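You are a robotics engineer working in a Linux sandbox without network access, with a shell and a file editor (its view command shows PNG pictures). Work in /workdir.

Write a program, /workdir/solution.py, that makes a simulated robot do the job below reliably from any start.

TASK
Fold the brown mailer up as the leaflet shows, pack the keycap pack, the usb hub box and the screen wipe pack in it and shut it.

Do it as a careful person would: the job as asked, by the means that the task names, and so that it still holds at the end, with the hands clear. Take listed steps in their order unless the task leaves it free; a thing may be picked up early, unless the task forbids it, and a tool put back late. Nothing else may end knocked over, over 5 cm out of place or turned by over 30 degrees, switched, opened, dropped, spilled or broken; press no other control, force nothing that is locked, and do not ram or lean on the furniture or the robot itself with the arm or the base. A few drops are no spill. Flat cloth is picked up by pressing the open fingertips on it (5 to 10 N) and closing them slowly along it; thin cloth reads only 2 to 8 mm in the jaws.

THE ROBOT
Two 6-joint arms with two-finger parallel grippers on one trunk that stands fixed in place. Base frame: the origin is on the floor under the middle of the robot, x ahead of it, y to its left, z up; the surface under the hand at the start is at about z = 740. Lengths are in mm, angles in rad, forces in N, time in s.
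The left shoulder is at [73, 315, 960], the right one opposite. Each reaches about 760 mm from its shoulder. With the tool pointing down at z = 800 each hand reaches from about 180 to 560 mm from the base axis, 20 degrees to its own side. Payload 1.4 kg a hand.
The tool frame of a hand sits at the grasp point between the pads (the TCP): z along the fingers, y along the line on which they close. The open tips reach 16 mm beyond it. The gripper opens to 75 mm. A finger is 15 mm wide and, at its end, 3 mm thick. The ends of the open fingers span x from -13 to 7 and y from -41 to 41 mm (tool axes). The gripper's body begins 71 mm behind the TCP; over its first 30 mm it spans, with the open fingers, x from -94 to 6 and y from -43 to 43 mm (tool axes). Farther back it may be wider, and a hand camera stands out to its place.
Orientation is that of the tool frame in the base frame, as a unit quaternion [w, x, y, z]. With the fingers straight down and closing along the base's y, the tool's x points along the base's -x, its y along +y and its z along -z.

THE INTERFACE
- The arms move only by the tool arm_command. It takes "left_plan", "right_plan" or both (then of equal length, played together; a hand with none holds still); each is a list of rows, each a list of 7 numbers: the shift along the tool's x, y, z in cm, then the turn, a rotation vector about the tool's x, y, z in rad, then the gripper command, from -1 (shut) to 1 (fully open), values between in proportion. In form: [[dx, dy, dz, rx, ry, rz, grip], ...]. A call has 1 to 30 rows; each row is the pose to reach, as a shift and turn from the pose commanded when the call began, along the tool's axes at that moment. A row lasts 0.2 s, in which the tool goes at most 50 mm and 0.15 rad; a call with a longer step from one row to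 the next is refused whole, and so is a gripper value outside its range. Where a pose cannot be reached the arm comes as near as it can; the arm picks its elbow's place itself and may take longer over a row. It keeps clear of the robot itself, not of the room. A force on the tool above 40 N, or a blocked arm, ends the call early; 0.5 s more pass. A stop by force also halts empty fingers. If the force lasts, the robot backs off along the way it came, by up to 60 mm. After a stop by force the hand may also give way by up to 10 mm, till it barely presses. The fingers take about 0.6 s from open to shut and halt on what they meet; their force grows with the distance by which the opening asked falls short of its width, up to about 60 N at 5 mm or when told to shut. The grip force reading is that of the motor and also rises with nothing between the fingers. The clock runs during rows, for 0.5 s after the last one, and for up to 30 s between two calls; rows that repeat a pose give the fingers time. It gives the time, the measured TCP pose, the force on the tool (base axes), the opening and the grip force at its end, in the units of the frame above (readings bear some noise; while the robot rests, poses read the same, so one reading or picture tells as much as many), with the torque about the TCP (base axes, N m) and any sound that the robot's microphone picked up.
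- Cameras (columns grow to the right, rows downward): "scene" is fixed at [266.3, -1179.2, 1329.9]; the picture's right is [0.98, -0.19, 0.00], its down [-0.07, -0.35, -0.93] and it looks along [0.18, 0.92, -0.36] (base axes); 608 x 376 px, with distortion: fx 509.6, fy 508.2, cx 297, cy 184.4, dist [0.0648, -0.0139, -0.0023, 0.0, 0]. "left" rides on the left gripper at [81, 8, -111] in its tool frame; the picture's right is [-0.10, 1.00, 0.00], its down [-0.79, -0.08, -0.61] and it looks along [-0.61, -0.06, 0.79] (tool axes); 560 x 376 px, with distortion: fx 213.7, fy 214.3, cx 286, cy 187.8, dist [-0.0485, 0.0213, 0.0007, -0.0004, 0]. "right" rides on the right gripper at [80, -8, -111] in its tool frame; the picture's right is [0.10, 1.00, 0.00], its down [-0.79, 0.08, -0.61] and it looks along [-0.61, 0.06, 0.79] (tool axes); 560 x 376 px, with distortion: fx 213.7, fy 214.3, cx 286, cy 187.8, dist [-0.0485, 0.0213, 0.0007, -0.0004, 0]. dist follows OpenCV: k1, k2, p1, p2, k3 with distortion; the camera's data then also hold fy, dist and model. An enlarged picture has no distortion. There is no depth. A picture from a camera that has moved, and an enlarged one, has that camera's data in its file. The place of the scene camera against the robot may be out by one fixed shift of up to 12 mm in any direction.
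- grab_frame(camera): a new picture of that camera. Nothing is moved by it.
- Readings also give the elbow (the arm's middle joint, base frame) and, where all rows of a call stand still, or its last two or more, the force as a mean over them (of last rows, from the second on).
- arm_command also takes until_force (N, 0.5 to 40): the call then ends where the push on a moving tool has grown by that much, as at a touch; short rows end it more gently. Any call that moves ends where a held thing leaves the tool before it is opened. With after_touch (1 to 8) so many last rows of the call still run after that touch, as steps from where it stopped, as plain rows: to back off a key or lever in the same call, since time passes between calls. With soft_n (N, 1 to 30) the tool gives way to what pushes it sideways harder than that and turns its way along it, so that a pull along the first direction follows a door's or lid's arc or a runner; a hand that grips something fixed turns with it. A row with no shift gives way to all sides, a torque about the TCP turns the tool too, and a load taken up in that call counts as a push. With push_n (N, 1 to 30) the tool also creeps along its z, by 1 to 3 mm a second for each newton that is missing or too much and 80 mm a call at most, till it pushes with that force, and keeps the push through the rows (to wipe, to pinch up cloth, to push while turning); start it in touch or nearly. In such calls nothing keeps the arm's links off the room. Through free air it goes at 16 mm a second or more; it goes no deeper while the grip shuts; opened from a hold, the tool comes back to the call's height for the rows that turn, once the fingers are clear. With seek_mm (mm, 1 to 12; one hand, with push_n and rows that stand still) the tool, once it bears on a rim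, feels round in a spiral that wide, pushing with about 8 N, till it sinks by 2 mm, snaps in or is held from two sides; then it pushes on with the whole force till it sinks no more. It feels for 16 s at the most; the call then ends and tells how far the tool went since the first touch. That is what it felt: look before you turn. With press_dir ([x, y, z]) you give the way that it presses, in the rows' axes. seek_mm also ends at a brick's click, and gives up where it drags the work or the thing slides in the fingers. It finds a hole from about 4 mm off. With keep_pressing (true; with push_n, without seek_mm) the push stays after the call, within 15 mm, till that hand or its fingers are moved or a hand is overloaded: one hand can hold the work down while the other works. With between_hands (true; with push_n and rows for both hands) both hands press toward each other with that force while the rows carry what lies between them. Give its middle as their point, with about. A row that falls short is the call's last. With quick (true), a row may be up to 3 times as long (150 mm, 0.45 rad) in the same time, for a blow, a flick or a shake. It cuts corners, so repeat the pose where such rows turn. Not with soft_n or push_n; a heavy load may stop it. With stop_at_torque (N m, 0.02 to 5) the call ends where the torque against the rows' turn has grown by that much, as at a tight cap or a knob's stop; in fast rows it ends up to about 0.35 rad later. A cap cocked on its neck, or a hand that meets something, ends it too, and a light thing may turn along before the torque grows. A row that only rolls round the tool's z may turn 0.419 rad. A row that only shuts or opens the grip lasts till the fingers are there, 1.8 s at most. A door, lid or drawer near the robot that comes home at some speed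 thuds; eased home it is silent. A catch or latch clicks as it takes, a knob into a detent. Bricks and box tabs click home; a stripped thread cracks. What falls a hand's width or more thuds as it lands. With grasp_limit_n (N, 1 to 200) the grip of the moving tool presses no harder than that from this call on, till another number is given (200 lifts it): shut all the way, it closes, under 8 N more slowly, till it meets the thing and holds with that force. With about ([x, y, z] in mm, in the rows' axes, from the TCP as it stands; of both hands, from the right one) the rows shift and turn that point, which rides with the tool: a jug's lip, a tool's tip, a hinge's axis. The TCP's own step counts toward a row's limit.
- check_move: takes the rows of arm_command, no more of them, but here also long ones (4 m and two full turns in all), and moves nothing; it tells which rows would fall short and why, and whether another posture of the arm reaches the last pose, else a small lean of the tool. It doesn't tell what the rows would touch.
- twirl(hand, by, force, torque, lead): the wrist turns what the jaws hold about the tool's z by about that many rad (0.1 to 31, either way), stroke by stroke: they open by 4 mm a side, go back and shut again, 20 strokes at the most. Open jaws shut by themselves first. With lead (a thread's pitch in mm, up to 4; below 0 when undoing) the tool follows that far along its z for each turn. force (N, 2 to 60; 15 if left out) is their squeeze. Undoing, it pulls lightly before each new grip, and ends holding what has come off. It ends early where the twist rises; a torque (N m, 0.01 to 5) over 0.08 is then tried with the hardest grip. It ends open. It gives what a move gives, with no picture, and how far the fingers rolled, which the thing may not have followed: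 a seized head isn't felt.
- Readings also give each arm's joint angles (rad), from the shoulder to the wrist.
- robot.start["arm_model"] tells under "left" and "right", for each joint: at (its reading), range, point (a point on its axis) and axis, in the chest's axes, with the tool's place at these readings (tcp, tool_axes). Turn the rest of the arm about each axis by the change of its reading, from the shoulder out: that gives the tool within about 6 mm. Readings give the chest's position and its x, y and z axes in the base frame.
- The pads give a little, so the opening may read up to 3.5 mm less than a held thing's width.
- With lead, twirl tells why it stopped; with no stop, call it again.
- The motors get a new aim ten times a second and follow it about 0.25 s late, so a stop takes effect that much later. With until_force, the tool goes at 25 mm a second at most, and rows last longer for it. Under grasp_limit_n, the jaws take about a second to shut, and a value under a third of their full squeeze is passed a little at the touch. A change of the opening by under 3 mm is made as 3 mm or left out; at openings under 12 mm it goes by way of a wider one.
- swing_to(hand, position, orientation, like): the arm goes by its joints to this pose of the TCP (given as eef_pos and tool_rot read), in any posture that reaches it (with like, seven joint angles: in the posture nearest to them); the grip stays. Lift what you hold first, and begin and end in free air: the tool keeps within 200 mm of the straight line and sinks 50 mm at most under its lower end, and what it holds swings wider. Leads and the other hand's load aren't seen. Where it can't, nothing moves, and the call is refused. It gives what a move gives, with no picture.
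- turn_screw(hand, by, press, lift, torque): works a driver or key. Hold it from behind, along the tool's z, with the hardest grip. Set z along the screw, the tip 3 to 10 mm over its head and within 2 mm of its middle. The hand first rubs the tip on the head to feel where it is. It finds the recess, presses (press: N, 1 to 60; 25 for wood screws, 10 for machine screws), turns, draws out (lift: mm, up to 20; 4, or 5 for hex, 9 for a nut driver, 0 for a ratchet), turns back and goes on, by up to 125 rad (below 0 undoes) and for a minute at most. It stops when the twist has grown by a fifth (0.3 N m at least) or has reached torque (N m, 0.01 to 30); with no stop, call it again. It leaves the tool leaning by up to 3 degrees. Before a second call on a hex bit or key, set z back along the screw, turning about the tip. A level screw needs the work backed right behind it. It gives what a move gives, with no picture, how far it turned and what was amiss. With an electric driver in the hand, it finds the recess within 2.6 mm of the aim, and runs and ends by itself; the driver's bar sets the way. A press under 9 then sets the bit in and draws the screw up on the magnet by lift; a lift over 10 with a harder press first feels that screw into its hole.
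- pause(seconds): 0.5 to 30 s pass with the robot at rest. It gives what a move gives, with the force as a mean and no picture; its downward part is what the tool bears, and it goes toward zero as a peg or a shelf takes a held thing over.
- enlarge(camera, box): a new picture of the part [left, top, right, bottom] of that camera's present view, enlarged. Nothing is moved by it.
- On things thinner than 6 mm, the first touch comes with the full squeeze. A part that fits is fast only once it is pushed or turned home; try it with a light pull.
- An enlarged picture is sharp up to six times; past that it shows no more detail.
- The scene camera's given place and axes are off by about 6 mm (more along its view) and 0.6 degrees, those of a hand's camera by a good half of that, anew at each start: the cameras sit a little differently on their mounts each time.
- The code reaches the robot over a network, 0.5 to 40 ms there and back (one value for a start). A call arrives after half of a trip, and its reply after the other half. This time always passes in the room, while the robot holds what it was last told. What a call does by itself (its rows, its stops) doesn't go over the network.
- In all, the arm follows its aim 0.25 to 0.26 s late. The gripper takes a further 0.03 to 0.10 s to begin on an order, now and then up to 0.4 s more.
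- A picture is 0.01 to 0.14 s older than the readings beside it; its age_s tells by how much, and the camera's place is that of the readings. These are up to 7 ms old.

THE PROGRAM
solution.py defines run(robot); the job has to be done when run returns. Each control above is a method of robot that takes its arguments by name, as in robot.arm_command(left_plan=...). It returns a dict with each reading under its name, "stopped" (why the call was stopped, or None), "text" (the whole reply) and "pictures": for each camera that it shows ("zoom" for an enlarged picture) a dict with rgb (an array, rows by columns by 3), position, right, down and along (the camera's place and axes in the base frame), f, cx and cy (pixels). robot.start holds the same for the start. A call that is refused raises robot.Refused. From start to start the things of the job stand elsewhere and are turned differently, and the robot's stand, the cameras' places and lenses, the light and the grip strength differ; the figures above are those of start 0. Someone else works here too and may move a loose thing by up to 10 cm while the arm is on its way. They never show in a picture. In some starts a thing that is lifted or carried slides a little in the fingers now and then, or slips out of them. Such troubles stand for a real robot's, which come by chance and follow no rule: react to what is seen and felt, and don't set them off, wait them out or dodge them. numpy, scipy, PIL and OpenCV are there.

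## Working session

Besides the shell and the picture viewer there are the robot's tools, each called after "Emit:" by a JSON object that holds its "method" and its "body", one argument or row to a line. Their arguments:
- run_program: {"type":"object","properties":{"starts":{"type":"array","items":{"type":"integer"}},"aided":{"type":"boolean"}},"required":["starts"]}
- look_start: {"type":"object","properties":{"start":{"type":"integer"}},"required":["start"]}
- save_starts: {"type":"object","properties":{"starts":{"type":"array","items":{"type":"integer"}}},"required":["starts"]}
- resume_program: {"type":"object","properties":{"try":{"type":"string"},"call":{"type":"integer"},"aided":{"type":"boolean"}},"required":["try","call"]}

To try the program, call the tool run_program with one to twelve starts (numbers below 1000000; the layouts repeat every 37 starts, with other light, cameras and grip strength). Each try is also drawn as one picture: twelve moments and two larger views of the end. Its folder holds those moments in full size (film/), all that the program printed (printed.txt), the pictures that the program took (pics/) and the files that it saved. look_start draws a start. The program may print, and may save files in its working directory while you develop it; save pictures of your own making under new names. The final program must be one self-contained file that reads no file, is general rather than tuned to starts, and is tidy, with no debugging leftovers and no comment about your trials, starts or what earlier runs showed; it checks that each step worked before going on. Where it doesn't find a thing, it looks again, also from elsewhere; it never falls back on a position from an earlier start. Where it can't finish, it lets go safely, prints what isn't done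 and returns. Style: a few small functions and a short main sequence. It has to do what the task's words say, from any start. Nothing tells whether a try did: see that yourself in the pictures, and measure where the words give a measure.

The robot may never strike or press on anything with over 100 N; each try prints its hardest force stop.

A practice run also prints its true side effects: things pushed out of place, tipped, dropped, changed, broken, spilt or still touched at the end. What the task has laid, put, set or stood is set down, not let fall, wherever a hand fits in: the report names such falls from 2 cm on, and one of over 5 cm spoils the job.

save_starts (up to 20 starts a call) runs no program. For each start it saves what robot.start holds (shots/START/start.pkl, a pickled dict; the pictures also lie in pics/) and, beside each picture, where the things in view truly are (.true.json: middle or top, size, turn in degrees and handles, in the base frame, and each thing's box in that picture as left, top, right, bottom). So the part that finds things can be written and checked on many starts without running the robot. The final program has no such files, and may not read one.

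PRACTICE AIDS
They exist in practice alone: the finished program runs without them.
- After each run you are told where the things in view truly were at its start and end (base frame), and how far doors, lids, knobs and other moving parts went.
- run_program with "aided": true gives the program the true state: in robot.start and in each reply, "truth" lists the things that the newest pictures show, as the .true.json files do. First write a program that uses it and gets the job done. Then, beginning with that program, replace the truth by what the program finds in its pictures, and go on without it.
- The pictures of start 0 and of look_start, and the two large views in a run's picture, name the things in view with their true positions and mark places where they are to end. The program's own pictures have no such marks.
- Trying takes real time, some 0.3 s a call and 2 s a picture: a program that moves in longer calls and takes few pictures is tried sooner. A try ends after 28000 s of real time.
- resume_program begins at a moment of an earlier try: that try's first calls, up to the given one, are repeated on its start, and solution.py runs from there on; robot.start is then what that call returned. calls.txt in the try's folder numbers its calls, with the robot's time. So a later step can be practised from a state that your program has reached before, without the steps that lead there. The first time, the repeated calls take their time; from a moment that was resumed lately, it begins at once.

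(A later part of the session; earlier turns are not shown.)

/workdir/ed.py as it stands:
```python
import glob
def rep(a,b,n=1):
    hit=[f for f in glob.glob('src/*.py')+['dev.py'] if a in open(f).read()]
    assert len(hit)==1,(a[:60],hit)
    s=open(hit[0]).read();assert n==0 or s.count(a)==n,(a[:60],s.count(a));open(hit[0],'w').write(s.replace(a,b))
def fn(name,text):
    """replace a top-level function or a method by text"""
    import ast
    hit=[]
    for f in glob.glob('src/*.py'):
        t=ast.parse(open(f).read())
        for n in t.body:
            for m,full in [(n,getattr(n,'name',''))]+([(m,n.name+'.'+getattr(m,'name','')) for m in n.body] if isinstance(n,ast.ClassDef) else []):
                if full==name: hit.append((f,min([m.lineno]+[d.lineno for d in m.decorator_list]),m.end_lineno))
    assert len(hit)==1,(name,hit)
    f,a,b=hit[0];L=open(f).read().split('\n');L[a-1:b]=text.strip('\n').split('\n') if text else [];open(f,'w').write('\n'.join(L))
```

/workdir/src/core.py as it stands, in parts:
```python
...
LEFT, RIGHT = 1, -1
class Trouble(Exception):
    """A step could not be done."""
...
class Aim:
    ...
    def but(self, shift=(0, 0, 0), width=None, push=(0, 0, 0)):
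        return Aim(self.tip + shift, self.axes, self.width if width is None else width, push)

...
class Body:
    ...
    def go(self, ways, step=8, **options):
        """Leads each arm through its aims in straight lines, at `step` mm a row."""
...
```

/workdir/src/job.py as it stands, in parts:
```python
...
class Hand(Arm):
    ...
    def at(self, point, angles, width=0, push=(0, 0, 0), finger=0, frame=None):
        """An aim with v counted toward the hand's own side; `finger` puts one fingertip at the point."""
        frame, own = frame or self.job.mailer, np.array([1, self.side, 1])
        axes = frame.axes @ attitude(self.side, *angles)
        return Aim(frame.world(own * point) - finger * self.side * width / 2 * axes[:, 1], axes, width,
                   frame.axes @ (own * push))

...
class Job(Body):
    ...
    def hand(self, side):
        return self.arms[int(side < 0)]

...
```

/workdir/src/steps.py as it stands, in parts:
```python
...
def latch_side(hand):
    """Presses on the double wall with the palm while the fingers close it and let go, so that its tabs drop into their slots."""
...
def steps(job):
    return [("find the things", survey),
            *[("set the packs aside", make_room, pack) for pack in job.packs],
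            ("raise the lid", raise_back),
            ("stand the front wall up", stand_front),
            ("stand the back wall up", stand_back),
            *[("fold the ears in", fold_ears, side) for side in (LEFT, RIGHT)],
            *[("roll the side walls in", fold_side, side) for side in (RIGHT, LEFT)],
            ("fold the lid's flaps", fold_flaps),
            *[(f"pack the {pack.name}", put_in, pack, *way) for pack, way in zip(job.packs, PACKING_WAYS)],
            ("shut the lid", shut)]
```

```bash
cd /workdir && cat src/job.py src/model.py
```

```text
# ------------------------------------------------------- hands and eyes

LOOKOUT = (-30, 150, 200), (75, 35, 0)
FRONT_LOOKOUT = (-75, 70, 190), (20, 35, 0)
LOW_LOOKOUT = (-20, 180, 130), (85, 50, 0)
REST = (20, 300, 180), (0, 15, 0)
BENCH = Thing(360, 0, 0)  # where both hands reach best


class Hand(Arm):
    """An arm with its camera, led in the frame of the mailer."""

    def __init__(self, job, side, reading):
        super().__init__(side, reading)
        self.job, self.mounts = job, []

    @property
    def other(self):
        return self.job.hand(-self.side)

    def at(self, point, angles, width=0, push=(0, 0, 0), finger=0, frame=None):
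        """An aim with v counted toward the hand's own side; `finger` puts one fingertip at the point."""
        frame, own = frame or self.job.mailer, np.array([1, self.side, 1])
        axes = frame.axes @ attitude(self.side, *angles)
        return Aim(frame.world(own * point) - finger * self.side * width / 2 * axes[:, 1], axes, width,
                   frame.axes @ (own * push))

    def above(self, aim, height):
        """An aim that high over the given one, drawn in as far as is needed to reach it."""
        easy = self.at(*REST, aim.width, frame=BENCH)
        return next(filter(self.reaches, (aim.but((0, 0, height)).toward(easy, k / 10) for k in range(10))), easy)

    def go(self, *aims, step=8, **options):
        self.job.go({self: aims}, step, **options)

    def travel(self, *aims):
        self.job.travel({self: aims})

    def follow(self, *aims, **options):
        self.job.follow({self: aims}, **options)

    def check_free(self):
        if np.linalg.norm(self.tip() - self.aim.tip) > 22:
            raise Trouble(f"the {self.name} hand is held back")

    def rest(self):
        self.travel(self.at(*REST, frame=BENCH))

    def look(self, *creases, place=LOOKOUT):
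        self.job.look(*creases, hands=[self], place=place)

    def view(self):
        self.job.wait(1)
        picture = self.job.robot.grab_frame(camera=self.name)["pictures"][self.name]
        if self.width > 70 and len(self.mounts) < 3:
            self.mounts.append(fit_mount(picture, *chain(self.side, self.q)[:2], self.width))
        view, mount, (p, R) = View(picture), np.median(self.mounts, 0), self.pose()
        view.eye, view.axes = p + R @ mount[:3], R @ rotation(mount[3:])
        return view

    def calibrate(self):
        """Learns how the hand differs from its readings, from how the flat blank appears to it."""
        view, blank, scale = self.view(), self.job.mailer, np.repeat([1, .01], 3)
        centre = blank.world((50, 0, 0))
        faces = [face - centre for face in blank.faces()]
        fit = Fit([view], "brown", lambda x: [centre - x[:3] + face @ rotation(x[3:] * scale[3:]) for face in faces],
                  np.zeros(6), np.repeat([40, 10], 3))
        fit.refine((4, 4, 3, 3, 2, 2, 1, 1, 1))
        if fit.agreement() > .85:
            self.learn(fit.x * scale, fit.covariance * np.outer(scale, scale), centre)

    @contextmanager
    def holding(self, point, angles, push, opening=0, width=0, aside=0):
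        """Holds the mailer down while the other hand, which first looks where it then stands, works on it."""
        hold, self.job.holder = self.at(point, angles, width, push), self
        near = hold.but(aside * self.job.mailer.axes[:, 0], opening)
        self.travel(near.but((0, 0, 50)))
        self.follow(near.but((0, 0, 25)), near.but((0, 0, 8)), step=10, most=5)
        self.go(near, *[hold.but()] * 4)
        if opening > width:
            if self.width < 1:
                raise Trouble("the fingers missed the wall")
            self.job.mailer.put(*self.job.site)
            hold = self.at(point, angles, width, push)
            self.go(hold.but(), step=4)
        self.go(*[hold.but(push=(0, 0, push[2] * share)) for share in (.4, 1)], hold)
        if opening > width:
            self.trim[0] += np.clip(np.degrees(self.side * self.pose()[1][2, 1]) - 1.5, -6, 6)
            self.go(hold)
        if not self.other.load:
            self.other.look()
        if max(np.linalg.norm(self.at(point, angles).tip - hold.tip), hold.tip[2] - self.tip()[2]) > 15:
            raise Trouble("the mailer moved")
        yield
        self.go(*[hold.but()] * 2, *[hold.but(width=opening)] * 3, hold.but((0, 0, 50), opening), step=10)
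        self.job.holder = None


class Job(Body):
    """The hands, and the things as they were last seen."""

    def __init__(self, robot):
        super().__init__(robot, [Hand(self, side, robot.start) for side in (LEFT, RIGHT)])
        self.mailer, self.unsure, self.holder = Mailer(), [], None
        self.packs = [Pack("screen wipe pack", "blue", 75, 50, 16), Pack("usb hub box", "green", 90, 40, 18),
                      Pack("keycap pack", "yellow", 70, 45, 18)]

    def hand(self, side):
        return self.arms[int(side < 0)]

    def search(self, *things):
        """Finds the things anywhere on the table, looking from one place after another."""
        for place in (((-90, 280, 220), (10, 15, 0)), ((-60, 160, 220), (50, 15, 0)), ((-80, 430, 220), (-10, 5, 0)),
                      ((30, 300, 200), (0, 25, 0))):
            self.travel({hand: [hand.at(*place, 75, frame=BENCH)] for hand in self.arms})
            views = [hand.view() for hand in self.arms]
            things = [thing for thing in things if not locate(thing, views)]
            if things:
                views = [View(self.robot.grab_frame(camera="scene")["pictures"]["scene"])]
                things = [thing for thing in things if not locate(thing, views)]
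            if not things:
                return
        raise Trouble(f"the {things[0].name} is not to be seen")

    def look(self, *creases, hands=(), place=LOOKOUT):
        """Looks at the mailer and at these creases of it; gives the views."""
        frame = Thing(*np.clip(self.mailer.place, (290, -40, -8), (420, 130, 12)))
        ways = {hand: [hand.at(*place, frame=frame)] for hand in hands or self.arms}
        if any(np.linalg.norm(hand.aim.tip - aim.tip) > 25 for hand, (aim,) in ways.items()):
            self.travel(ways)
        views = [hand.view() for hand in ways]
        fit_mailer(self.mailer, views, creases)
        return views


# ------------------------------------------------------------ making room

def survey(job):
    """Finds the things, and lets each hand learn on the flat blank where it truly is."""
    job.search(job.mailer)
    for place in (((-20, 190, 200), (45, 15, 0)), ((20, 230, 130), (90, 25, 0)), ((-70, 130, 130), (0, 20, 15)),
                  ((30, 150, 110), (110, 10, -10)), LOOKOUT):
        job.travel({hand: [hand.at(*place, 75, frame=BENCH)] for hand in job.arms})
        for hand in job.arms:
            hand.calibrate()
    views = job.look()
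    x, y, turn = job.mailer.place
    job.table_edge, job.table_middle = table_edge(views, min(x - 60, 370)), y
    job.site = np.array([max(390, job.table_edge + 68), 0, 0])
    job.first_site = np.clip((np.vstack(job.mailer.faces())[:, 0].max() - 290, y, turn),
                             (max(280, job.table_edge + 58), 0, 0), (max(360, job.table_edge + 58), 130, 20))
    job.search(*job.packs)


def slide(job, thing, goal, presses):
    """Slides a thing to a place under the fingertips; `presses` gives each hand's point on it and its axes."""
    def aim(point, axes, share, lift=0, force=0, drag=0.0):
        way = thing.moved(goal).world(point) - thing.world(point)
        return Aim(thing.moved(thing.place + (goal - thing.place) * share).world(point) + (0, 0, lift), axes, 0,
                   force * (drag * way / (np.linalg.norm(way) + 3) - (0, 0, 1)))

    def ways(*stages):
        return {hand: [aim(*press, *stage) for stage in stages] for hand, press in presses.items()}
    end = 1.15  # the fingertips slip a little
    job.travel(ways((0, 50)))
    job.follow(ways((0, 20), (0, 8)), step=12, most=5)
    job.go(ways((0,), (0, 0, 4), *[(0, 0, 7)] * 2, *[(share, 0, 7, .5) for share in (*np.linspace(0, 1, 6), end, end)]), 6)
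    job.go(ways((end, 0, 7), (end,), (end, 40)))
    thing.put(*goal)


def press_on_blank(hand, goal):
    """A point on the hand's side of the blank, and tool axes, that the hand reaches all the way to the goal."""
    mailer = hand.job.mailer
    for u, v, yaw, tilt in ((-20, 125, 80, 0), (-20, 125, 50, 10), (-40, 90, 50, 10), (30, 110, 85, 0), (40, 90, 90, -10),
                            (90, 110, 85, 0)):
        point, axes = (u, v * hand.side, 6), attitude(hand.side, yaw, 26, 0, tilt)
        if hand.reaches(*[Aim(mailer.moved(place).world(point) + (dx, 0, 30), axes)
                          for place in (mailer.place, goal) for dx in (-20, 20)]):
            return point, axes
    raise Trouble("the mailer is out of reach")


def place_mailer(job, goal):
    job.look()
    for slack in np.outer((1, 1, 1, 1.5, 2, 2), (14, 14, 5)):
        if (abs(goal - job.mailer.place) < slack).all():
            return
        slide(job, job.mailer, goal, {hand: press_on_blank(hand, goal) for hand in job.arms})
        job.look()
    raise Trouble("the mailer does not slide")


# ---------------------------------------------------------------- the packs

GRIP_HEIGHT = 10
PACKING_PITCHES = (33, 38, 27, 44)  # with which a hand gets in under the open lid


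def grasps(hand, pack, pitches=PACKING_PITCHES):
    """The pitches and turns at which the hand can take the pack, with its camera clear of the box; the best first."""
    found = []
    for pitch in pitches:
        for turn in pack.place[2] + np.array([0, 180]):
            aim = hand.at((0, 0, 7), (0, pitch, 0), frame=Thing(*pack.place[:2], turn))
            if hand.reaches(aim, aim.but((0, 0, 70))) and (abs(aim.camera()[1]) > 135 or pitches != PACKING_PITCHES):
                found.append((pitch, turn))
    return found


def inspect(hand, pack, aim):
    """Looks at the pack from an aim above it; tells whether it lies where it was thought to."""
    before = pack.place
    if np.linalg.norm(aim.camera() - hand.aim.camera()) > 90:
        hand.travel(hand.above(aim, 70))
    hand.travel(aim)
    if not locate(pack, [hand.view()]):
        hand.job.search(pack)
    pack.put(*pack.place[:2], before[2] + (pack.place[2] - before[2] + 90) % 180 - 90)
    return np.linalg.norm(pack.place - before) < 15


def draw_near(hand, pack):
    """Slides a pack that is too far off to be taken toward the hand's shoulder."""
    way = (pack.centre - chain(hand.side, hand.q)[2][0]) * (1, 1, 0)
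    for pitch in range(25, 60, 5):
        aim = Aim(pack.world((0, 0, 70)), rotation([0, 0, np.arctan2(way[1], way[0])]) @ attitude(hand.side, 0, pitch, 0))
        if hand.reaches(aim, aim.but(15 * unit(way) - (0, 0, 55))):
            break
    if inspect(hand, pack, aim):
        slide(hand.job, pack, pack.place - 90 * unit(way), {hand: ((0, 0, pack.size[2] + 3), aim.axes)})


def take(job, pack, pitches):
    """Grips the pack across its width; gives the hand and its pitch."""
    for _ in range(8):
        hand = job.hand(pack.place[1])
        if not grasps(hand, pack, pitches):
            draw_near(hand, pack)
            continue
        pitch, turn = grasps(hand, pack, pitches)[0]
        pack.put(*pack.place[:2], turn)
        if all(inspect(hand, pack, hand.at((0, 0, z), (0, pitch, 0), 75, frame=pack)) for z in (70, 32)):
            aim = hand.at((0, 0, GRIP_HEIGHT), (0, pitch, 0), 75, frame=pack)
            hand.follow(aim.but((0, 0, 15)), aim.but((0, 0, 5)), aim, most=6)
            hand.go(*[aim.but(width=0)] * 7, grasp_limit_n=15)
            job.wait(1.5)
            if abs(hand.width - pack.size[1] + 1) > 4:
                break
            hand.load, hand.grasp = pack, aim
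            return hand, pitch
    raise Trouble(f"the {pack.name} was not gripped")


def release(hand, play):
    pack, hand.load = hand.load, None
    if hand.width < pack.size[1] - 6:
        raise Trouble(f"the {pack.name} slipped")
    hand.go(*[hand.aim.but(width=pack.size[1] + play)] * 3, grasp_limit_n=200)


def is_clear(job, pack, margin):
    """Whether the pack lies clear of all that the mailer and the fingers sweep while it is slid and folded."""
    places = [*np.linspace(job.mailer.place, job.first_site, 5), *np.linspace(job.first_site, job.site, 5)]
    swept = [face for place in places for face in Mailer(*place).faces()]
    swept += [Thing(*job.first_site).world((275, 120, 0)), *Thing(*job.site).world([(0, 275, 0), (0, -275, 0)])]
    return np.linalg.norm(np.vstack(swept) - pack.centre, axis=1).min() > pack.size[0] / 2 + margin


def free_spots(job, hand, pack):
    """Places on the table, the nearest first, where the pack would be out of the way and easy to take."""
    spots = [pack.moved((x, y, np.degrees(np.arctan2(y - 300 * hand.side, x - 60)) - hand.side * slant))
             for x in np.arange(max(280, job.table_edge + 55), 560, 20) for y in hand.side * np.arange(260, 560, 20)
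             for slant in (10, 60) if abs(y - job.table_middle) < 500]
    for spot in sorted(spots, key=lambda spot: np.linalg.norm(spot.centre - pack.centre)):
        gap = min(np.linalg.norm(spot.centre - other.centre) for other in job.packs if other is not pack)
        if gap > 130 and is_clear(job, spot, 45) and len(grasps(hand, spot)) > 2:
            yield spot


def make_room(job, pack):
    """Sets the pack down elsewhere if it is in the way or lies badly for packing."""
    if is_clear(job, pack, 35) and len(grasps(job.hand(pack.place[1]), pack)) > 1:
        return
    hand, pitch = take(job, pack, (25, 33, 15, 42, 5, -5, -15, -25))
    lifted = hand.aim.but((0, 0, 30))
    for spot in free_spots(job, hand, pack):
        aim = hand.at((0, 0, GRIP_HEIGHT + 1), (0, pitch, 0), frame=spot)
        if hand.reaches(*[lifted.toward(aim, share) for share in np.linspace(.2, 1, 5)]):
            hand.go(lifted, aim.but((0, 0, 30)), step=14)
            hand.follow(aim.but((0, 0, 8)), aim)
            pack.put(*spot.place)
            break
    release(hand, 20)
    hand.travel(hand.above(hand.aim, 120))


# ------------------------------------------------------------- the mailer

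def mirrored(half):
    return half + [(u, -v) for u, v in half[::-1]]


def die_cut():
    """The blank's panels (u toward the lid, v to the left): parent, a point of the hinge, its axis, outline."""
    panels = {
        "base": (None, (0, 0), (1, 0), mirrored([(-56.5, 93.3), (56.5, 93.3)])),
        "front": ("base", (-56.5, 0), (0, 1),
                  mirrored([(-56.5, 90), (-119, 90), (-119, 11.5), (-111.2, 7.7), (-108, .1)])),
        "back": ("base", (56.5, 0), (0, -1), mirrored([(56.5, 90), (119.6, 90)])),
        "lid": ("back", (119.6, 0), (0, -1), mirrored([(119.6, 82.3), (229.5, 82.3)])),
        "tuck": ("lid", (229.5, 0), (0, -1),
                 mirrored([(229.5, 77.7), (265.7, 76.6), (275, 73.6), (282.2, 66.6), (285.8, 56.5)]))}
    sided = {
        "front ear": ("front", [(-116.7, 90), (-115.3, 117), (-101.2, 141.8), (-63, 141.8), (-59.5, 138), (-59.5, 90)]),
        "back ear": ("back", [(59.5, 90), (59.5, 138), (63, 141.8), (101.2, 141.8), (115.3, 117), (116.7, 90)]),
        "outer": ("base", [(-57.5, 93.3), (-57.5, 156.3), (57.5, 156.3), (57.5, 93.3)]),
        "top": ("outer", [(-53.8, 156.3), (-53.5, 163.2), (53.5, 163.2), (53.8, 156.3)]),
        "inner": ("top", [(-53.5, 163.2), (-50.5, 223.3), (-41, 223.4), (-39, 225.5), (-21, 225.5), (-19, 223.4),
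                          (19, 223.4), (21, 225.5), (39, 225.5), (41, 223.4), (50.5, 223.3), (53.5, 163.2)]),
        "wing": ("lid", [(123, 82.3), (127.9, 99.8), (136.2, 111.3), (152.2, 125.1), (168.9, 135.3),
                         (203.2, 135.3), (222.9, 82.3)])}
    for side in (LEFT, RIGHT):
        for name, (parent, outline) in sided.items():
            panels[name, side] = (parent if parent in panels else (parent, side), (0, side * outline[0][1]),
                                  (side, 0), [(u, side * v) for u, v in outline])
    return panels


PANELS = die_cut()


class Thing:
    """Something that stands on the table, with its own frame."""

    def __init__(self, x=0.0, y=0.0, turn=0.0):
        self.put(x, y, turn)

    def put(self, x, y, turn):
        self.place, self.centre, self.axes = np.array([x, y, turn], float), np.array([x, y, TABLE]), about_z(turn)

    def moved(self, place, **changes):
        thing = copy.copy(self)
        thing.put(*place)
        vars(thing).update(changes)
        return thing

    def world(self, point):
        return self.centre + np.asarray(point) @ self.axes.T

    def local(self, point):
        return (point - self.centre) @ self.axes


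class Pack(Thing):
    SIDES = np.array([np.roll([(end, -1, -1), (end, -1, 1), (end, 1, 1), (end, 1, -1)], k, 1)
                      for k in range(3) for end in (-1, 1)]) / 2

    def __init__(self, name, colour, *size):
        super().__init__()
        self.name, self.colour, self.size = name, colour, np.array(size, float)

    def faces(self):
        return self.world((self.SIDES + [0, 0, .5]) * self.size)


class Mailer(Thing):
    """The mailer, with the angle of each of its creases."""
    name, colour = "mailer", "brown"

    def __init__(self, *place):
        super().__init__(*place)
        self.folds = dict.fromkeys(PANELS, 0.0)

    def frames(self):
        """Turn and shift that take each panel's middle plane from the flat blank to the room."""
        frames = {None: (self.axes, self.centre + [0, 0, CARD / 2])}
        for name, (parent, point, axis, _) in PANELS.items():
            R, t = frames[parent]
            hinge, fold = np.array([*point, 0]), rotation(np.radians(self.folds[name]) * np.array([*axis, 0]))
            frames[name] = (R @ fold, t + R @ (hinge - fold @ hinge))
        return [np.array([frames[name][k] for name in PANELS]) for k in (0, 1)]

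    def faces(self):
        return [np.array(panel[3]) @ R[:, :2].T + t + R[:, 2] * off
                for panel, R, t in zip(PANELS.values(), *self.frames()) for off in (-CARD / 2, CARD / 2)]


def folded(panel, point, *angles):
    """Where a point of a panel comes to lie when the panel, its parent and so on are folded by these angles."""
    for angle in angles:
        panel, hinge, axis, _ = PANELS[panel]
        point = (*hinge, CARD / 2) + rotation(np.radians(angle) * np.array([*axis, 0])) @ np.subtract(point, (*hinge, CARD / 2))
    return point
```

```bash
cd /workdir && cat dev.py mk.sh lt.sh l.sh s.sh; sed -n '/^def latch_side/,/^def fold_side/p' old/v4/steps.py; ls runs | tail -40
```

```text
# ---- development harness
import pickle, base64, traceback, time, sys, types, io, zlib
np.set_printoptions(precision=1,suppress=True,linewidth=200)
NAME={'front wall':'front','back wall':'back','lid':'lid','tuck flap':'tuck'};SHORT=dict(front='F',back='B',lid='Lid',tuck='T')
for _s,_k in((1,'left'),(-1,'right')):
    for _a,_b,_c in(('front ear','front ear','fe'),('back ear','back ear','be'),('outer wall','outer','o'),('wall top','top','t'),('inner wall','inner','i'),('lid wing','wing','w')): NAME[_k+' '+_a]=(_b,_s);SHORT[_b,_s]=_k[0]+_c
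def true_mailer(T,fresh):
    m=T['brown mailer'];an=[np.radians(m['yaw']+90)]
    for k,o in(('front wall',90),('back wall',-90),('left outer wall',0),('right outer wall',180)):
        if k in fresh and 'fake' not in T[k]: an+=[np.arctan2(T[k]['axis'][1],T[k]['axis'][0])-np.radians(o)]*2
    r=Mailer(*m['centre'][:2],np.degrees(np.angle(np.exp(2j*np.array(an)).sum())/2));r.folds.update({v:float(T[k]['now']) for k,v in NAME.items() if k in T});return r
def I(x): return str(np.round(x).astype(int).tolist()).replace(',','')
class Spy:
    def __init__(s,r):
        s.r=r;s.start=r.start;s.Refused=r.Refused;s.n=0;s.f=open('out.txt','w');s.T={};s.fresh=set();s.log=[];s.marks={};s.tag='';s.kw={};s.job=None;s.last=r.start;s.old={};s.moves=[];s.looks=[];s.agree=0
        s.seen(r.start)
        if 'scene' in r.start.get('pictures',{}): s.scene={k:v for k,v in r.start['pictures']['scene'].items() if k!='rgb'}
    def seen(s,r):
        if r.get('truth'):
            d={t['name'].replace('brown mailer ',''):t for t in r['truth']};s.T.update(d);s.fresh=set(d)
            for w,sg in(('back',1),('front',-1)):
                for sd,k in((1,'left'),(-1,'right')):
                    if w+' wall' not in d and f'{k} {w} ear' in d:
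                        a=np.array(d[f'{k} {w} ear']['axis'])*sd;s.T[w+' wall']=dict(s.T.get(w+' wall',{}),now=np.degrees(np.arctan2(a[2]*sg,np.hypot(*a[:2])*np.sign(a[0]))),fake=1);s.fresh.add(w+' wall')
    def P(s,*a): print(*a,file=s.f,flush=True)
    def __getattr__(s,name):
        def call(**kw):
            r=getattr(s.r,name)(**kw);s.n+=1;s.seen(r);s.kw=kw
            if 't' in r and 'left_width' in r: s.last=r
            if r.get('stopped'): s.P('! STOPPED',s.n,r['stopped'][:110])
            for l in r['text'].split('\n'):
                if name=='arm_command' and l.strip() and not l.startswith(('t:','left_','right_','left joints','right joints','chest','stopped','truth','stops so')): s.P('!',s.n,l[:200])
            for k,p in (r.get('pictures') or {}).items():
                if name in('grab_frame','enlarge'): s.log.append(dict(n=s.n,tag=s.tag,cam=kw['camera'],pic={**p,'rgb':cv2.imencode('.png',p['rgb'])[1]},T=dict(s.T),fresh=s.fresh,state=s.state()))
            return r
        return call
    def state(s):
        if s.job is None: return
        s.job.robot=None;b=zlib.compress(pickle.dumps(s.job));s.job.robot=s;return b
    def mark(s,name): s.marks[name]=dict(n=s.n,state=s.state(),scene=s.scene,T=dict(s.T))
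    def zoom(s,P,half,tag=''):
        c=s.scene;d=np.array(P)-c['position'];z=d@c['along'];s.tag=tag
        x=c['cx']+c['f']*(d@c['right'])/z;y=c['cy']+c['f']*(d@c['down'])/z;h=c['f']*half/z
        s.enlarge(camera='scene',box=[int(v) for v in(max(0,x-1.6*h),max(0,y-h),min(608,x+1.6*h),min(376,y+h))]);s.tag=''
    def new(s,k,v):
        r='' if s.old.get(k)==v else v;s.old[k]=v;return r
    def place(s,x,y,turn):
        a,b=getattr(s.job,'gauge',(Thing(),Thing()));return np.r_[b.world(a.local(np.array([x,y,740])))[:2],turn-a.place[2]+b.place[2]]
    def packs(s):
        o='';m=s.job.mailer
        for p in s.job.packs:
            if p.name in s.fresh:
                t=s.T[p.name];q=s.place(*t['centre'][:2],t['yaw'])
                if s.new(p.name,str((t['centre'],t['yaw'],t.get('tilt')))): o+=f" {p.name[:3]}{I(m.local(np.r_[q[:2],t['centre'][2]]))}{(q[2]-m.place[2]+90)%180-90:.0f}/{t.get('tilt')}"
        return o
    def st(s,tag=''):
        b=s.job;m=b.mailer
        o=f"{tag} #{s.n} "+' '.join(s.new(a.name,f"{a.name[0].upper()}{I(m.local(a.tip()))}e{I(m.axes.T@(a.tip()-a.aim.tip))}w{a.width:.{int(7<a.width<13)}f}"+(f"f{s.last[a.name+'_contact_force'][2]:.0f}" if a.name+'_plan' in s.kw and s.last[a.name+'_contact_force'][2]>8 else '')) for a in b.arms)
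        if 'brown mailer' in s.fresh: t=s.T['brown mailer'];o+=s.new('M',f" M{I(s.place(*true_mailer(s.T,s.fresh).place)-m.place)}"+(f"/{t.get('tilt')}" if t.get('tilt') else ''))
        o+=' '+' '.join(s.new(k,f"{SHORT[NAME[k]]}={round(s.T[k]['now'],1 if tag in('press','latch_side',' .') and 'wall' in k and k[0] in 'lr' else None)}") for k in sorted(s.fresh) if k in NAME and (abs(s.T[k]['now'])>1.6 or k in s.old))
        s.P('   '+' '.join((o+s.packs()).split()))
def _wrap(cls,name,after):
    f=getattr(cls,name)
    def g(*a,**k):
        try: return f(*a,**k)
        finally: after(*a,**k)
    setattr(cls,name,g)
def _caller():
    f=sys._getframe(2)
    while f.f_code.co_name in('g','fine','go','travel','follow','<genexpr>','<lambda>'): f=f.f_back
    return f.f_code.co_name
def _went(b,ways,step=8,**k):
    f=sys._getframe(2)
    if f.f_code.co_name=='follow' and _caller() not in FINE: pass
    elif step<30 or _caller() not in('look','search','survey','inspect','slide','holding'): S.st(_caller())
    for a in ways:
        if not a.aim.push.any(): S.moves.append((a.side,step,_caller(),a.q,a.wanted,a.command,a.drive))
def _agree(f,_=Fit.agreement): S.agree=_(f);return S.agree
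def _looked(b,*c,hands=(),**k):
    m=b.mailer;o=f"look {len(hands) and hands[0].name[0]} #{S.n} {I(m.place)} a={S.agree:.2f}"
    t=true_mailer(S.T,S.fresh) if S.T else None
    if t: o+=f" err{m.place-S.place(*t.place)}"
    for n,a in m.folds.items():
        if S.new(('est',n),f'{a:.1f}') not in('','0.0') or (t and abs(t.folds[n]-a)>8): o+=f" {SHORT[n]}={a:.0f}"+(f"({t.folds[n]:.0f})" if t else '')
    S.P(' '+' '.join(o.split()));S.looks.append((S.n,c,len(hands) or 2))
def _locate(th,views,_=locate):
    r=_(th,views);t=S.T.get(th.name);o=''
    if t and r: e=th.place-S.place(*t['centre'][:2],t['yaw']);e[2]=(e[2]+90)%180-90;o=f'err{e}'
    S.P(f' locate #{S.n}',th.name[:6],r,I(th.place),o);return r
def hooks():
    global locate,let_go
    def let_go(b,_=let_go):
        e=sys.exc_info()[1]
        if e: S.P('== RETRY',repr(e),[f'{f.name}:{f.lineno}' for f in traceback.extract_tb(e.__traceback__) if f.name not in('g','fine','go','play','attempt')]);S.zoom(b.mailer.world((0,0,80)),200,'fail')
        _(b)
    def fine(b,ways,step=8,_=Body.go,**k):
        name=_caller()
        if name not in FINE or step==30: return _(b,ways,step,**k)
        for i,aims in enumerate(zip(*ways.values())):
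            if i: S.st(' .')
            _(b,{a:[x] for a,x in zip(ways,aims)},step,**k)
    Body.go=fine
    _wrap(Body,'go',_went);_wrap(Body,'follow',lambda *a,**k:S.st(_caller()));_wrap(Body,'wait',lambda b,t:t>1 and S.st('wait'));_wrap(Job,'look',_looked);Fit.agreement=_agree;locate=_locate
    _wrap(Arm,'learn',lambda a,m,c,_:S.P('  learn',a.name,m*np.repeat([1,1000],3),np.sqrt(np.diag(c))*np.repeat([1,1000],3),round(S.agree,2)))
class Unp(pickle.Unpickler):
    def find_class(s,m,n): return globals()[n] if not m.startswith(('numpy','builtins','copyreg')) and n in globals() else super().find_class(m,n)
def loads(b): return Unp(io.BytesIO(zlib.decompress(b))).load()
_m=types.ModuleType('sol');sys.modules['sol']=_m
for _k,_v in list(globals().items()):
    if isinstance(_v,type) and _v.__module__==Spy.__module__ and _v is not Spy: setattr(_m,_k,_v);_v.__module__='sol'
FIRST,LAST,TRIES,FINE=0,99,4,()
def run(robot):
    global S
    S=Spy(robot);hooks()
    try:
        if 'STATE' in globals():
            d=pickle.loads(base64.b64decode(STATE));b=loads(d['state']);b.holder=None;[vars(a.aim).setdefault('twist',np.zeros(3)) for a in b.arms];b.robot=S;S.n=d['n'];S.scene=d['scene'];S.T={**d['T'],**S.T} if S.T else {}
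        else: b=Job(S)
        S.job=b
        if 'test' in globals(): return test(b)
        for i,(name,step,*args) in list(enumerate(steps(b)))[FIRST:LAST+1]:
            S.mark(str(i));S.P(f'== {i} {name} call {S.n} t={S.last["t"]:.0f}')
            step(b,*args) if TRIES==1 else attempt(b,step,*args)
            if i==0 and S.T: b.gauge=(true_mailer(S.T,S.fresh),Thing(*b.mailer.place));S.P(' sites',I(b.first_site),I(b.site),'edge',b.table_edge)
        S.mark(str(i+1));S.P(f'== END call {S.n} t={S.last["t"]:.0f}')
    except Exception as e:
        S.P('== FAIL',repr(e),[f'{f.name}:{f.lineno}' for f in traceback.extract_tb(e.__traceback__) if f.name!='g']);S.zoom(S.job.mailer.world((0,0,80)),200,'fail')
    finally: pickle.dump(dict(log=S.log,marks=S.marks,moves=S.moves,looks=S.looks),open('log.pkl','wb'))
# sh mk.sh 'FIRST,LAST=..' [RUN MARK]
cat src/core.py src/model.py src/see.py src/job.py src/steps.py dev.py > solution.py
if [ -f "$1" ]; then cat $1; else echo "$1"; fi >> solution.py
if [ -n "$2" ]; then python3 -c "
import pickle,base64,glob,sys
f=glob.glob('runs/$2/log.pkl')[0];d=pickle.load(open(f,'rb'))['marks']['$3'];print(f,d['n'],file=sys.stderr)
print('FIRST=$3;STATE=',base64.b64encode(pickle.dumps(d)))" >> solution.py; fi
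python3 -c "import ast;ast.parse(open('solution.py').read())"
# sh lt.sh RUN: latch summary
for d in runs/$1_*; do echo "$(basename $d): $(grep -E '^(== (9|10) |   (press|latch_side)|! [0-9]+ heard: click|! STOP.*force)' $d/out.txt | awk '/^== /{printf "| "; s=($2==9)?"r":"l"; next} /click/{printf "CLICK "; next} /STOP/{printf "STOP "; next} {for(k=1;k<=NF;k++){if($k~"^"s"i=")i=substr($k,4); if($k~"^"s"t=")t=substr($k,4)}; printf "%.0f/%.1f ", t, t+i}')"; done
# sh l.sh RUN [FROMSTEP] [TOSTEP]: compact log
if [ -d runs/$1 ]; then F=runs/$1/out.txt; else F=$(ls runs/$1*/out.txt); fi
for f in $F; do awk -v a=${2:-0} -v b=${3:-99} '/^== [0-9]/{s=$2} s>=a&&s<=b' $f | grep -v "^   holding" | sed 's/^ *//; s/ #[0-9]*//' | cut -c1-150; done
# sh s.sh RUN : step summary
for d in runs/$1_*; do echo "# $d: $(grep -E '^== [0-9]' $d/out.txt | tail -1 | cut -c4-)"; awk '/^== [0-9]/{s=$2} /^(== [A-Z]|!)/&&!/held thing left|heard: click/{print "  " s, $0}' $d/out.txt | sed "s/Trouble//; s/'run:[0-9]*', 'attempt:[0-9]*', //; s/approached as far as the arm can//; s/== //; s/'//g" | cut -c1-170 | uniq -c | cut -c6-; done
def latch_side(hand):
    """Presses on the double wall with the palm while the fingers close it, so that its tabs drop into their slots."""
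    def astride(z, width, force=0):
        return hand.at((16, 89.8 - max(0, width - 10) / 4, z), (0, 44, 0), width).but(push=(0, 0, -force), up=63)

    def press(width):
        hand.go(*[astride(22, 15)] * 3, *[astride(15, 15, force) for force in range(0, 17, 2)], step=4)
        hand.go(*[astride(15, width, force) for force in (16, 16, 16, 16, 16, 11, 5, 0, 0)])
    for _ in range(4):
        if not hand.clicked:
            press(8)
    if not hand.clicked:
        raise Trouble("the tabs did not click")
    press(15)
    hand.go(astride(24, 30), astride(40, 30), astride(85, 30).but((-14, 0, 0)), astride(100, 30).but((-14, 40 * hand.side, 0)))


def fold_side(job, side):
078_start17
079_start13
079_start20
079_start22
079_start25
079_start28
079_start3
080_start13
080_start17
080_start20
080_start22
080_start25
080_start3
081_start3
082_start20
083_start13
084_start38
084_start39
084_start43
084_start52
084_start63
084_start72
085_start39
086_start20
086_start27
086_start3
086_start38
086_start4
086_start43
086_start52
086_start7
087_start7
088_start7
089_start7
090_start7
091_start7
092_start7
093_start27
094_start27
095_start27
```

```bash
cd /workdir && cat > e.py <<'E'
from ed import *
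fn('latch_side','''def latch_side(hand):
    """Presses on the double wall with the palm while the fingers close it, so that its tabs drop into their slots."""
    def astride(z, width, force=0):
        aim = hand.at((16, 89.8 - max(0, width - 10) / 4, z), (0, 44, 0), width, (0, 0, -force))
        aim.twist = np.cross(aim.push, 63 * aim.axes[:, 2])
        return aim

    def press(width):
        hand.go(*[astride(22, 15)] * 3, *[astride(15, 15, force) for force in range(0, 17, 2)], step=4)
        hand.go(*[astride(15, width, force) for force in (16, 16, 16, 16, 16, 11, 5, 0, 0)])
    for _ in range(4):
        if not hand.clicked:
            press(8)
    if not hand.clicked:
        raise Trouble("the tabs did not click")
    press(15)
    hand.go(astride(24, 30), astride(40, 30), astride(85, 30).but((-14, 0, 0)), astride(100, 30).but((-14, 40 * hand.side, 0)))
''')
rep("fold_side, side) for side in (RIGHT, LEFT)]","fold_side, side) for side in (LEFT, RIGHT)]")
E
python3 e.py; grep -n "up" old/v4/core.py | head; sh mk.sh "LAST=10;TRIES=1" 086_start27 9; sh lt.sh 086
```

```text
4:from contextlib import contextmanager, suppress
91:    upper, fore = np.linalg.norm(LINKS[1:3], axis=1)
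92:    span = np.clip(np.hypot(r, z), 20, upper + fore - .1)
93:    shoulder = np.arctan2(r, z) - np.arccos((upper ** 2 + span ** 2 - fore ** 2) / (2 * upper * span))
94:    elbow = np.arctan2(245, -60) - np.arccos((upper ** 2 + fore ** 2 - span ** 2) / (2 * upper * fore))
134:    """Where a hand is to be: the middle of its fingertips, its axes, its opening, its push, and how far up that acts."""
136:    def __init__(self, tip, axes, width=0.0, push=(0, 0, 0), up=0):
137:        self.tip, self.axes, self.width, self.push, self.up = np.array(tip, float), axes, width, np.array(push, float), up
139:    def but(self, shift=(0, 0, 0), width=None, push=(0, 0, 0), up=0):
140:        return Aim(self.tip + shift, self.axes, self.width if width is None else width, push, up)
086_start20: | 70/176.3 69/178.6 72/173.8 71/180.1 CLICK 85/180.4 88/180.4 88/180.4 88/180.4 88/180.0 | 70/175.5 73/180.2 CLICK 84/179.3 87/180.5 92/180.4 92/180.4 92/180.0 
086_start27: | 71/174.7 70/180.1 71/174.3 70/180.1 70/175.6 70/180.0 71/174.7 70/180.1 38/104.9 48/108.1 49/108.5 49/108.7 49/106.2 49/106.3 48/105.5 49/106.1 
086_start3: | 71/174.3 70/180.0 71/174.5 74/180.2 CLICK 91/180.4 91/180.5 91/180.4 91/180.3 90/179.0 | 72/173.7 74/180.2 CLICK 91/180.2 92/180.4 92/180.5 92/180.5 91/180.0 
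086_start38: | 70/176.4 71/180.1 CLICK 90/180.4 91/180.5 91/180.4 90/179.3 90/179.0 | 71/174.6 74/180.3 CLICK 81/179.2 84/180.4 85/179.3 86/179.3 86/180.0 
086_start4: | 72/173.0 71/180.0 CLICK 92/180.4 92/180.5 92/179.7 92/179.7 91/179.0 | 73/172.9 73/180.1 CLICK 83/179.3 86/180.4 90/180.4 90/180.4 89/179.0 
086_start43: | 72/173.9 70/180.1 72/173.9 72/180.1 CLICK 90/180.4 91/180.4 91/180.4 91/180.4 90/180.0 | 73/173.1 71/180.1 70/178.5 77/180.3 CLICK 92/180.4 92/180.5 91/180.1 90/179.3 90/179.0 
086_start52: | 70/175.1 70/180.0 70/178.6 71/180.1 CLICK 89/180.4 91/180.5 91/179.8 91/179.8 90/179.0 | 70/174.0 75/180.3 CLICK 90/180.4 91/180.5 91/180.4 91/180.4 90/179.0 
086_start7: | 70/174.3 71/180.1 70/178.6 70/180.1 70/175.0 70/180.1 71/175.0 69/178.8 49/108.2 49/108.4 48/108.1 49/108.3 49/108.3 49/108.5 49/108.0 50/108.2 runs/086_start27/log.pkl 308
```

Emit:
{"method": "resume_program", "body": {
  "try": "086_start27",
  "call": 308,
  "aided": true
}}

```text
start 27: the program ran to its end; ended at 780 s after 91 calls; force stops 0; side effects: none; picture: runs/096_start27/film.png
truly, at the start (base frame, mm): brown mailer middle [443.0, 89.0, 741.0], turned -72.0 degrees; keycap pack middle [496.0, 443.0, 749.0], turned 73.0 degrees; brown mailer inside top [447.0, 90.0, 743.0], turned -72.0 degrees; usb hub box middle [599.0, 349.0, 749.0], turned 87.0 degrees; screen wipe pack middle [429.0, -260.0, 748.0], turned 69.0 degrees; brown mailer right front ear middle [395.0, -47.0, 741.0], turned to -0.0 degrees (shut 90.0, open 0.0); brown mailer front wall middle [360.0, 63.0, 741.0], turned to 0.0 degrees (shut 90.0, open 0.0); brown mailer right outer wall middle [481.0, -30.0, 741.0], turned to -0.0 degrees (shut 90.0, open 0.0); brown mailer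 right wall top middle [492.0, -63.0, 741.0], turned to 0.0 degrees (shut 90.0, open 0.0); brown mailer left front ear middle [326.0, 173.0, 741.0], turned to -0.0 degrees (shut 90.0, open 0.0); brown mailer right inner wall middle [502.0, -96.0, 741.0], turned to 0.0 degrees (shut 90.0, open 0.0); brown mailer left outer wall middle [405.0, 208.0, 741.0], turned to -0.0 degrees (shut 90.0, open 0.0); brown mailer right back ear middle [561.0, 6.0, 741.0], turned to 0.0 degrees (shut 90.0, open 0.0); brown mailer back wall middle [527.0, 116.0, 741.0], turned to -0.0 degrees (shut 90.0, open 0.0); brown mailer left inner wall middle [385.0, 274.0, 741.0], turned to 0.0 degrees (shut 90.0, open 0.0); brown mailer left wall top middle [395.0, 242.0, 741.0], turned to 0.0 degrees (shut 90.0, open 0.0)
truly, at the end (base frame, mm): brown mailer middle [407.0, -21.0, 741.0], turned -87.0 degrees; keycap pack middle [496.0, 443.0, 749.0], turned 73.0 degrees; brown mailer inside top [411.0, -21.0, 743.0], turned -87.0 degrees; screen wipe pack middle [503.0, -319.0, 748.0], turned 12.0 degrees; brown mailer right wall top middle [412.0, -111.0, 804.0], turned to 90.5 degrees (shut 90.0, open 0.0); brown mailer right lid wing middle [471.0, -124.0, 860.0], turned to 0.0 degrees (shut 90.0, open 0.0); brown mailer left wall top middle [403.0, 69.0, 805.0], turned to 90.0 degrees (shut 90.0, open 0.0); brown mailer right outer wall middle [412.0, -115.0, 773.0], turned to 89.6 degrees (shut 90.0, open 0.0); brown mailer right inner wall middle [411.0, -108.0, 773.0], turned to 88.8 degrees (shut 90.0, open 0.0); brown mailer right front ear middle [381.0, -113.0, 771.0], turned to 89.5 degrees (shut 90.0, open 0.0); brown mailer front wall middle [351.0, -24.0, 773.0], turned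 to 90.9 degrees (shut 90.0, open 0.0); brown mailer left inner wall middle [403.0, 65.0, 774.0], turned to 89.4 degrees (shut 90.0, open 0.0); brown mailer right back ear middle [443.0, -110.0, 772.0], turned to 89.5 degrees (shut 90.0, open 0.0); brown mailer left outer wall middle [403.0, 72.0, 773.0], turned to 89.6 degrees (shut 90.0, open 0.0); brown mailer left lid wing middle [461.0, 87.0, 860.0], turned to -0.3 degrees (shut 90.0, open 0.0); brown mailer lid middle [466.0, -19.0, 859.0], turned to -0.6 degrees (shut 90.0, open 0.0)
truly, parts that move: brown mailer right front ear turns from 90 (shut) to 0 (open) degrees: -0 at the start, -0 to 90 on the way, 89.5 at the end; brown mailer front wall turns from 90 (shut) to 0 (open) degrees: 0 at the start, 0 to 92.4 on the way, 90.9 at the end; brown mailer right outer wall turns from 90 (shut) to 0 (open) degrees: -0 at the start, -0 to 90.4 on the way, 89.6 at the end; brown mailer right wall top turns from 90 (shut) to 0 (open) degrees: 0 at the start, -0.3 to 91.4 on the way, 90.5 at the end; brown mailer left front ear turns from 90 (shut) to 0 (open) degrees: -0 at the start, -0 to 90.1 on the way, 89.5 at the end; brown mailer right inner wall turns from 90 (shut) to 0 (open) degrees: 0 at the start, 0 to 109.2 on the way, 88.8 at the end; brown mailer left outer wall turns from 90 (shut) to 0 (open) degrees: -0 at the start, -0 to 90.4 on the way, 89.6 at the end; brown mailer right back ear turns from 90 (shut) to 0 (open) degrees: 0 at the start, 0 to 90 on the way, 89.5 at the end
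```

```bash
cd /workdir && sh lt.sh 096; sh l.sh 096 9 10
```

```text
096_start27: | 0/0.0 0/0.0 0/0.0 0/0.0 CLICK 0/0.0 0/0.0 0/0.0 0/0.0 0/0.0 | 90/179.4 90/179.4 CLICK 90/179.4 90/179.4 90/179.4 90/179.4 90/179.4 
== 9 roll the side walls in call 308 t=581
look r [390 5 0] a=0.98 err[1. 0.2 0.1] F=84(84) B=69(70) Lid=7(7) lfe=85(87) lbe=85(86) rfe=85(87) rbe=85(86)
look l [395 -2 1] a=0.97 err[ 4.8 -3.7 1.2] F=88(89) B=72(71) Lid=6(7)
rest L[-10 302 179]e[0 -1 -1]w0 R[-61 -51 42]e[2 -3 -1]w2 M[-5 4 -1]
tip_sideways L[-11 303 178]e[-1 0 -2]w0 R[-59 -5 130]e[4 14 -3]w2 M[-1 4 -2]/43 F=88 lfe=86 lo=42
wait R[-61 -8 131]e[3 11 -2]w2 M[-2 1 -2]/44 lo=43
tip_sideways R[-65 -52 52]e[-3 -3 -1]w2 M[-10 -2 -2]/3 F=90 lo=21
tip_sideways R[-64 -48 43]e[-1 1 0]w2 M[-9 4 -2]
tip_sideways R[-63 -49 42]e[-1 0 -1]w2f23
look l [391 0 1] a=0.97 err[ 4.6 -1.9 1.4] F=90(91) B=73(71) Lid=5(7) lo=22(21)
lean_lid L[81 155 90]e[0 0 0]w40 R[-59 -52 42]e[0 -1 -1]w2 M[-4 2 -1] F=91
lean_lid L[81 83 90]e[0 -1 1]w40 M[-4 3 -1]
lean_lid L[82 83 90]e[1 -1 1]w2
lean_lid L[76 84 91]e[10 0 1]w2 R[-58 -52 42]e[0 -1 -1]w2 B=80 Lid=-10
wait L[74 84 92]e[7 0 1]w2 R[-58 -51 42]e[0 0 -1]w2 M[-5 3 -1] B=82 Lid=-13
lean_lid L[54 162 89]e[-7 2 -4]w30 B=84
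look l [390 -1 1] a=0.93 err[ 3.7 -3.8 0.9] F=91(91) B=83(84) Lid=0(-1)
raise_side L[-8 229 74]e[-3 -1 -1]w0 R[-58 -50 42]e[0 0 -1]w2 M[-4 4 -1] Lid=-1
raise_side L[0 214 34]e[5 4 0]w0
raise_side L[-1 178 83]e[4 -4 6]w0 M[-4 4 -1]/1 F=92 lfe=88 li=5 lo=44 lt=6
roll_side L[0 118 81]e[-2 5 -4]w74 M[-4 4 -1] B=83 F=91 lbe=90 lfe=90 li=12 lo=90 lt=18
roll_side L[15 91 21]e[4 3 5]w16 R[-57 -50 42]e[0 0 -1]w2 M[-3 4 -2] B=84 li=100 lt=72
! STOPPED 350 stopped in row 3 (left hand): the held thing left the tool; the commanded pose is now the measured one
press L[16 92 15]e[0 4 0]w14f22 R[-57 -51 42]e[1 -1 -1]w2f20 li=103.6 lo=89.6 lt=70.9
press L[18 94 17]e[2 4 2]w8.5 R[-57 -51 41]e[1 -1 -2]w2 M[-3 3 -2] li=110.2 lo=90.1 lt=69.9
press L[19 93 16]e[3 5 1]w15f18 R[-57 -51 42]e[1 -1 -1]w2 li=109.0 lo=89.9 lt=69.7
press L[20 95 17]e[4 5 2]w8.7 M[-3 4 -2] li=109.3 lo=90.0 lt=70.8
! 355 heard: click, click
press L[18 92 13]e[2 4 -2]w15f19 R[-57 -51 41]e[1 -1 -2]w2 B=88 li=91.4 lo=90.3 lt=89.0
press L[20 94 15]e[4 4 0]w9.2 li=89.4 lo=90.2 lt=91.1
press L[18 95 13]e[2 6 -2]w14f19 li=89.3 lo=89.9 lt=90.9
press L[19 94 14]e[3 6 -1]w14 lo=90.0
latch_side L[2 125 102]e[-1 0 2]w30 R[-57 -51 42]e[1 -1 -1]w2 lo=89.6 lt=90.0
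== 10 roll the side walls in call 360 t=694
look l [392 1 1] a=0.95 err[ 4.6 -1.9 1.2] F=90(91) B=89(88) Lid=-1(-1) lfe=90(90) lbe=90(90) lo=90(90) lt=90(90) li=90(89)
look r [389 1 0] a=0.97 err[ 1.2 -0.2 0.5] Lid=-1(-1)
rest L[-55 51 43]e[0 1 0]w2 R[-9 -302 179]e[-1 0 -1]w0 M[-1 0 -1]/1 F=90 key[108 460 9]70/0
tip_sideways L[-55 11 131]e[1 -9 -3]w2 R[-10 -302 179]e[-2 0 -1]w0 M[0 3 3]/40 rfe=86 ro=36
wait L[-55 12 132]e[1 -9 -3]w2 M[0 4 3]/40
tip_sideways L[-57 55 53]e[-1 4 0]w2 M[-4 7 0]/4 ro=18
tip_sideways L[-56 50 44]e[-1 0 1]w2 M[-3 1 -1]
tip_sideways L[-57 52 42]e[-1 1 -1]w2f21
look r [387 0 0] a=0.97 err[ 1.2 -2.3 0.6] F=90(91) B=89(88) Lid=-2(-1) ro=19(18)
raise_side L[-55 53 42]e[-1 1 -1]w2 R[-8 -234 66]e[-3 0 -2]w0 M[-1 2 -1] F=91
raise_side L[-54 53 42]e[-1 1 -1]w2 R[-3 -217 25]e[2 -4 -1]w0
raise_side R[-4 -178 81]e[1 4 3]w0 rfe=87 ri=7 ro=42 rt=7
roll_side R[-3 -121 79]e[-5 -9 -6]w75 rbe=90 rfe=90 ri=10 ro=90 rt=14
! STOPPED 390 stopped in row 24 (right hand): the held thing left the tool; the commanded pose is now the measured one
roll_side L[-54 53 42]e[-1 1 -1]w2f21 R[15 -90 21]e[4 -2 5]w16 M[-1 2 0] ri=109 rt=70
press L[-55 53 42]e[-1 2 -1]w2 R[14 -92 14]e[-2 -4 -1]w16f24 li=89.4 lo=89.6 lt=90.0 ri=108.7 ro=89.9 rt=69.9
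press R[15 -90 15]e[-1 0 0]w9.0 ri=106.5 ro=90.2 rt=73.7
! 394 heard: click, click
press L[-55 53 42]e[-1 1 -1]w2 R[17 -91 12]e[1 -3 -3]w15f17 B=89 ri=89.3 ro=89.6 rt=91.1
press R[17 -90 13]e[1 0 -2]w8.7 ri=89.1 ro=90.3 rt=91.4
press R[15 -93 12]e[-1 -4 -3]w15f18 ri=89.0 ro=89.7 rt=91.2
press R[15 -91 13]e[-1 -2 -2]w15 ro=89.8
latch_side R[3 -122 100]e[1 3 0]w30 ri=88.8 ro=89.6 rt=90.5
== END call 399 t=780
```

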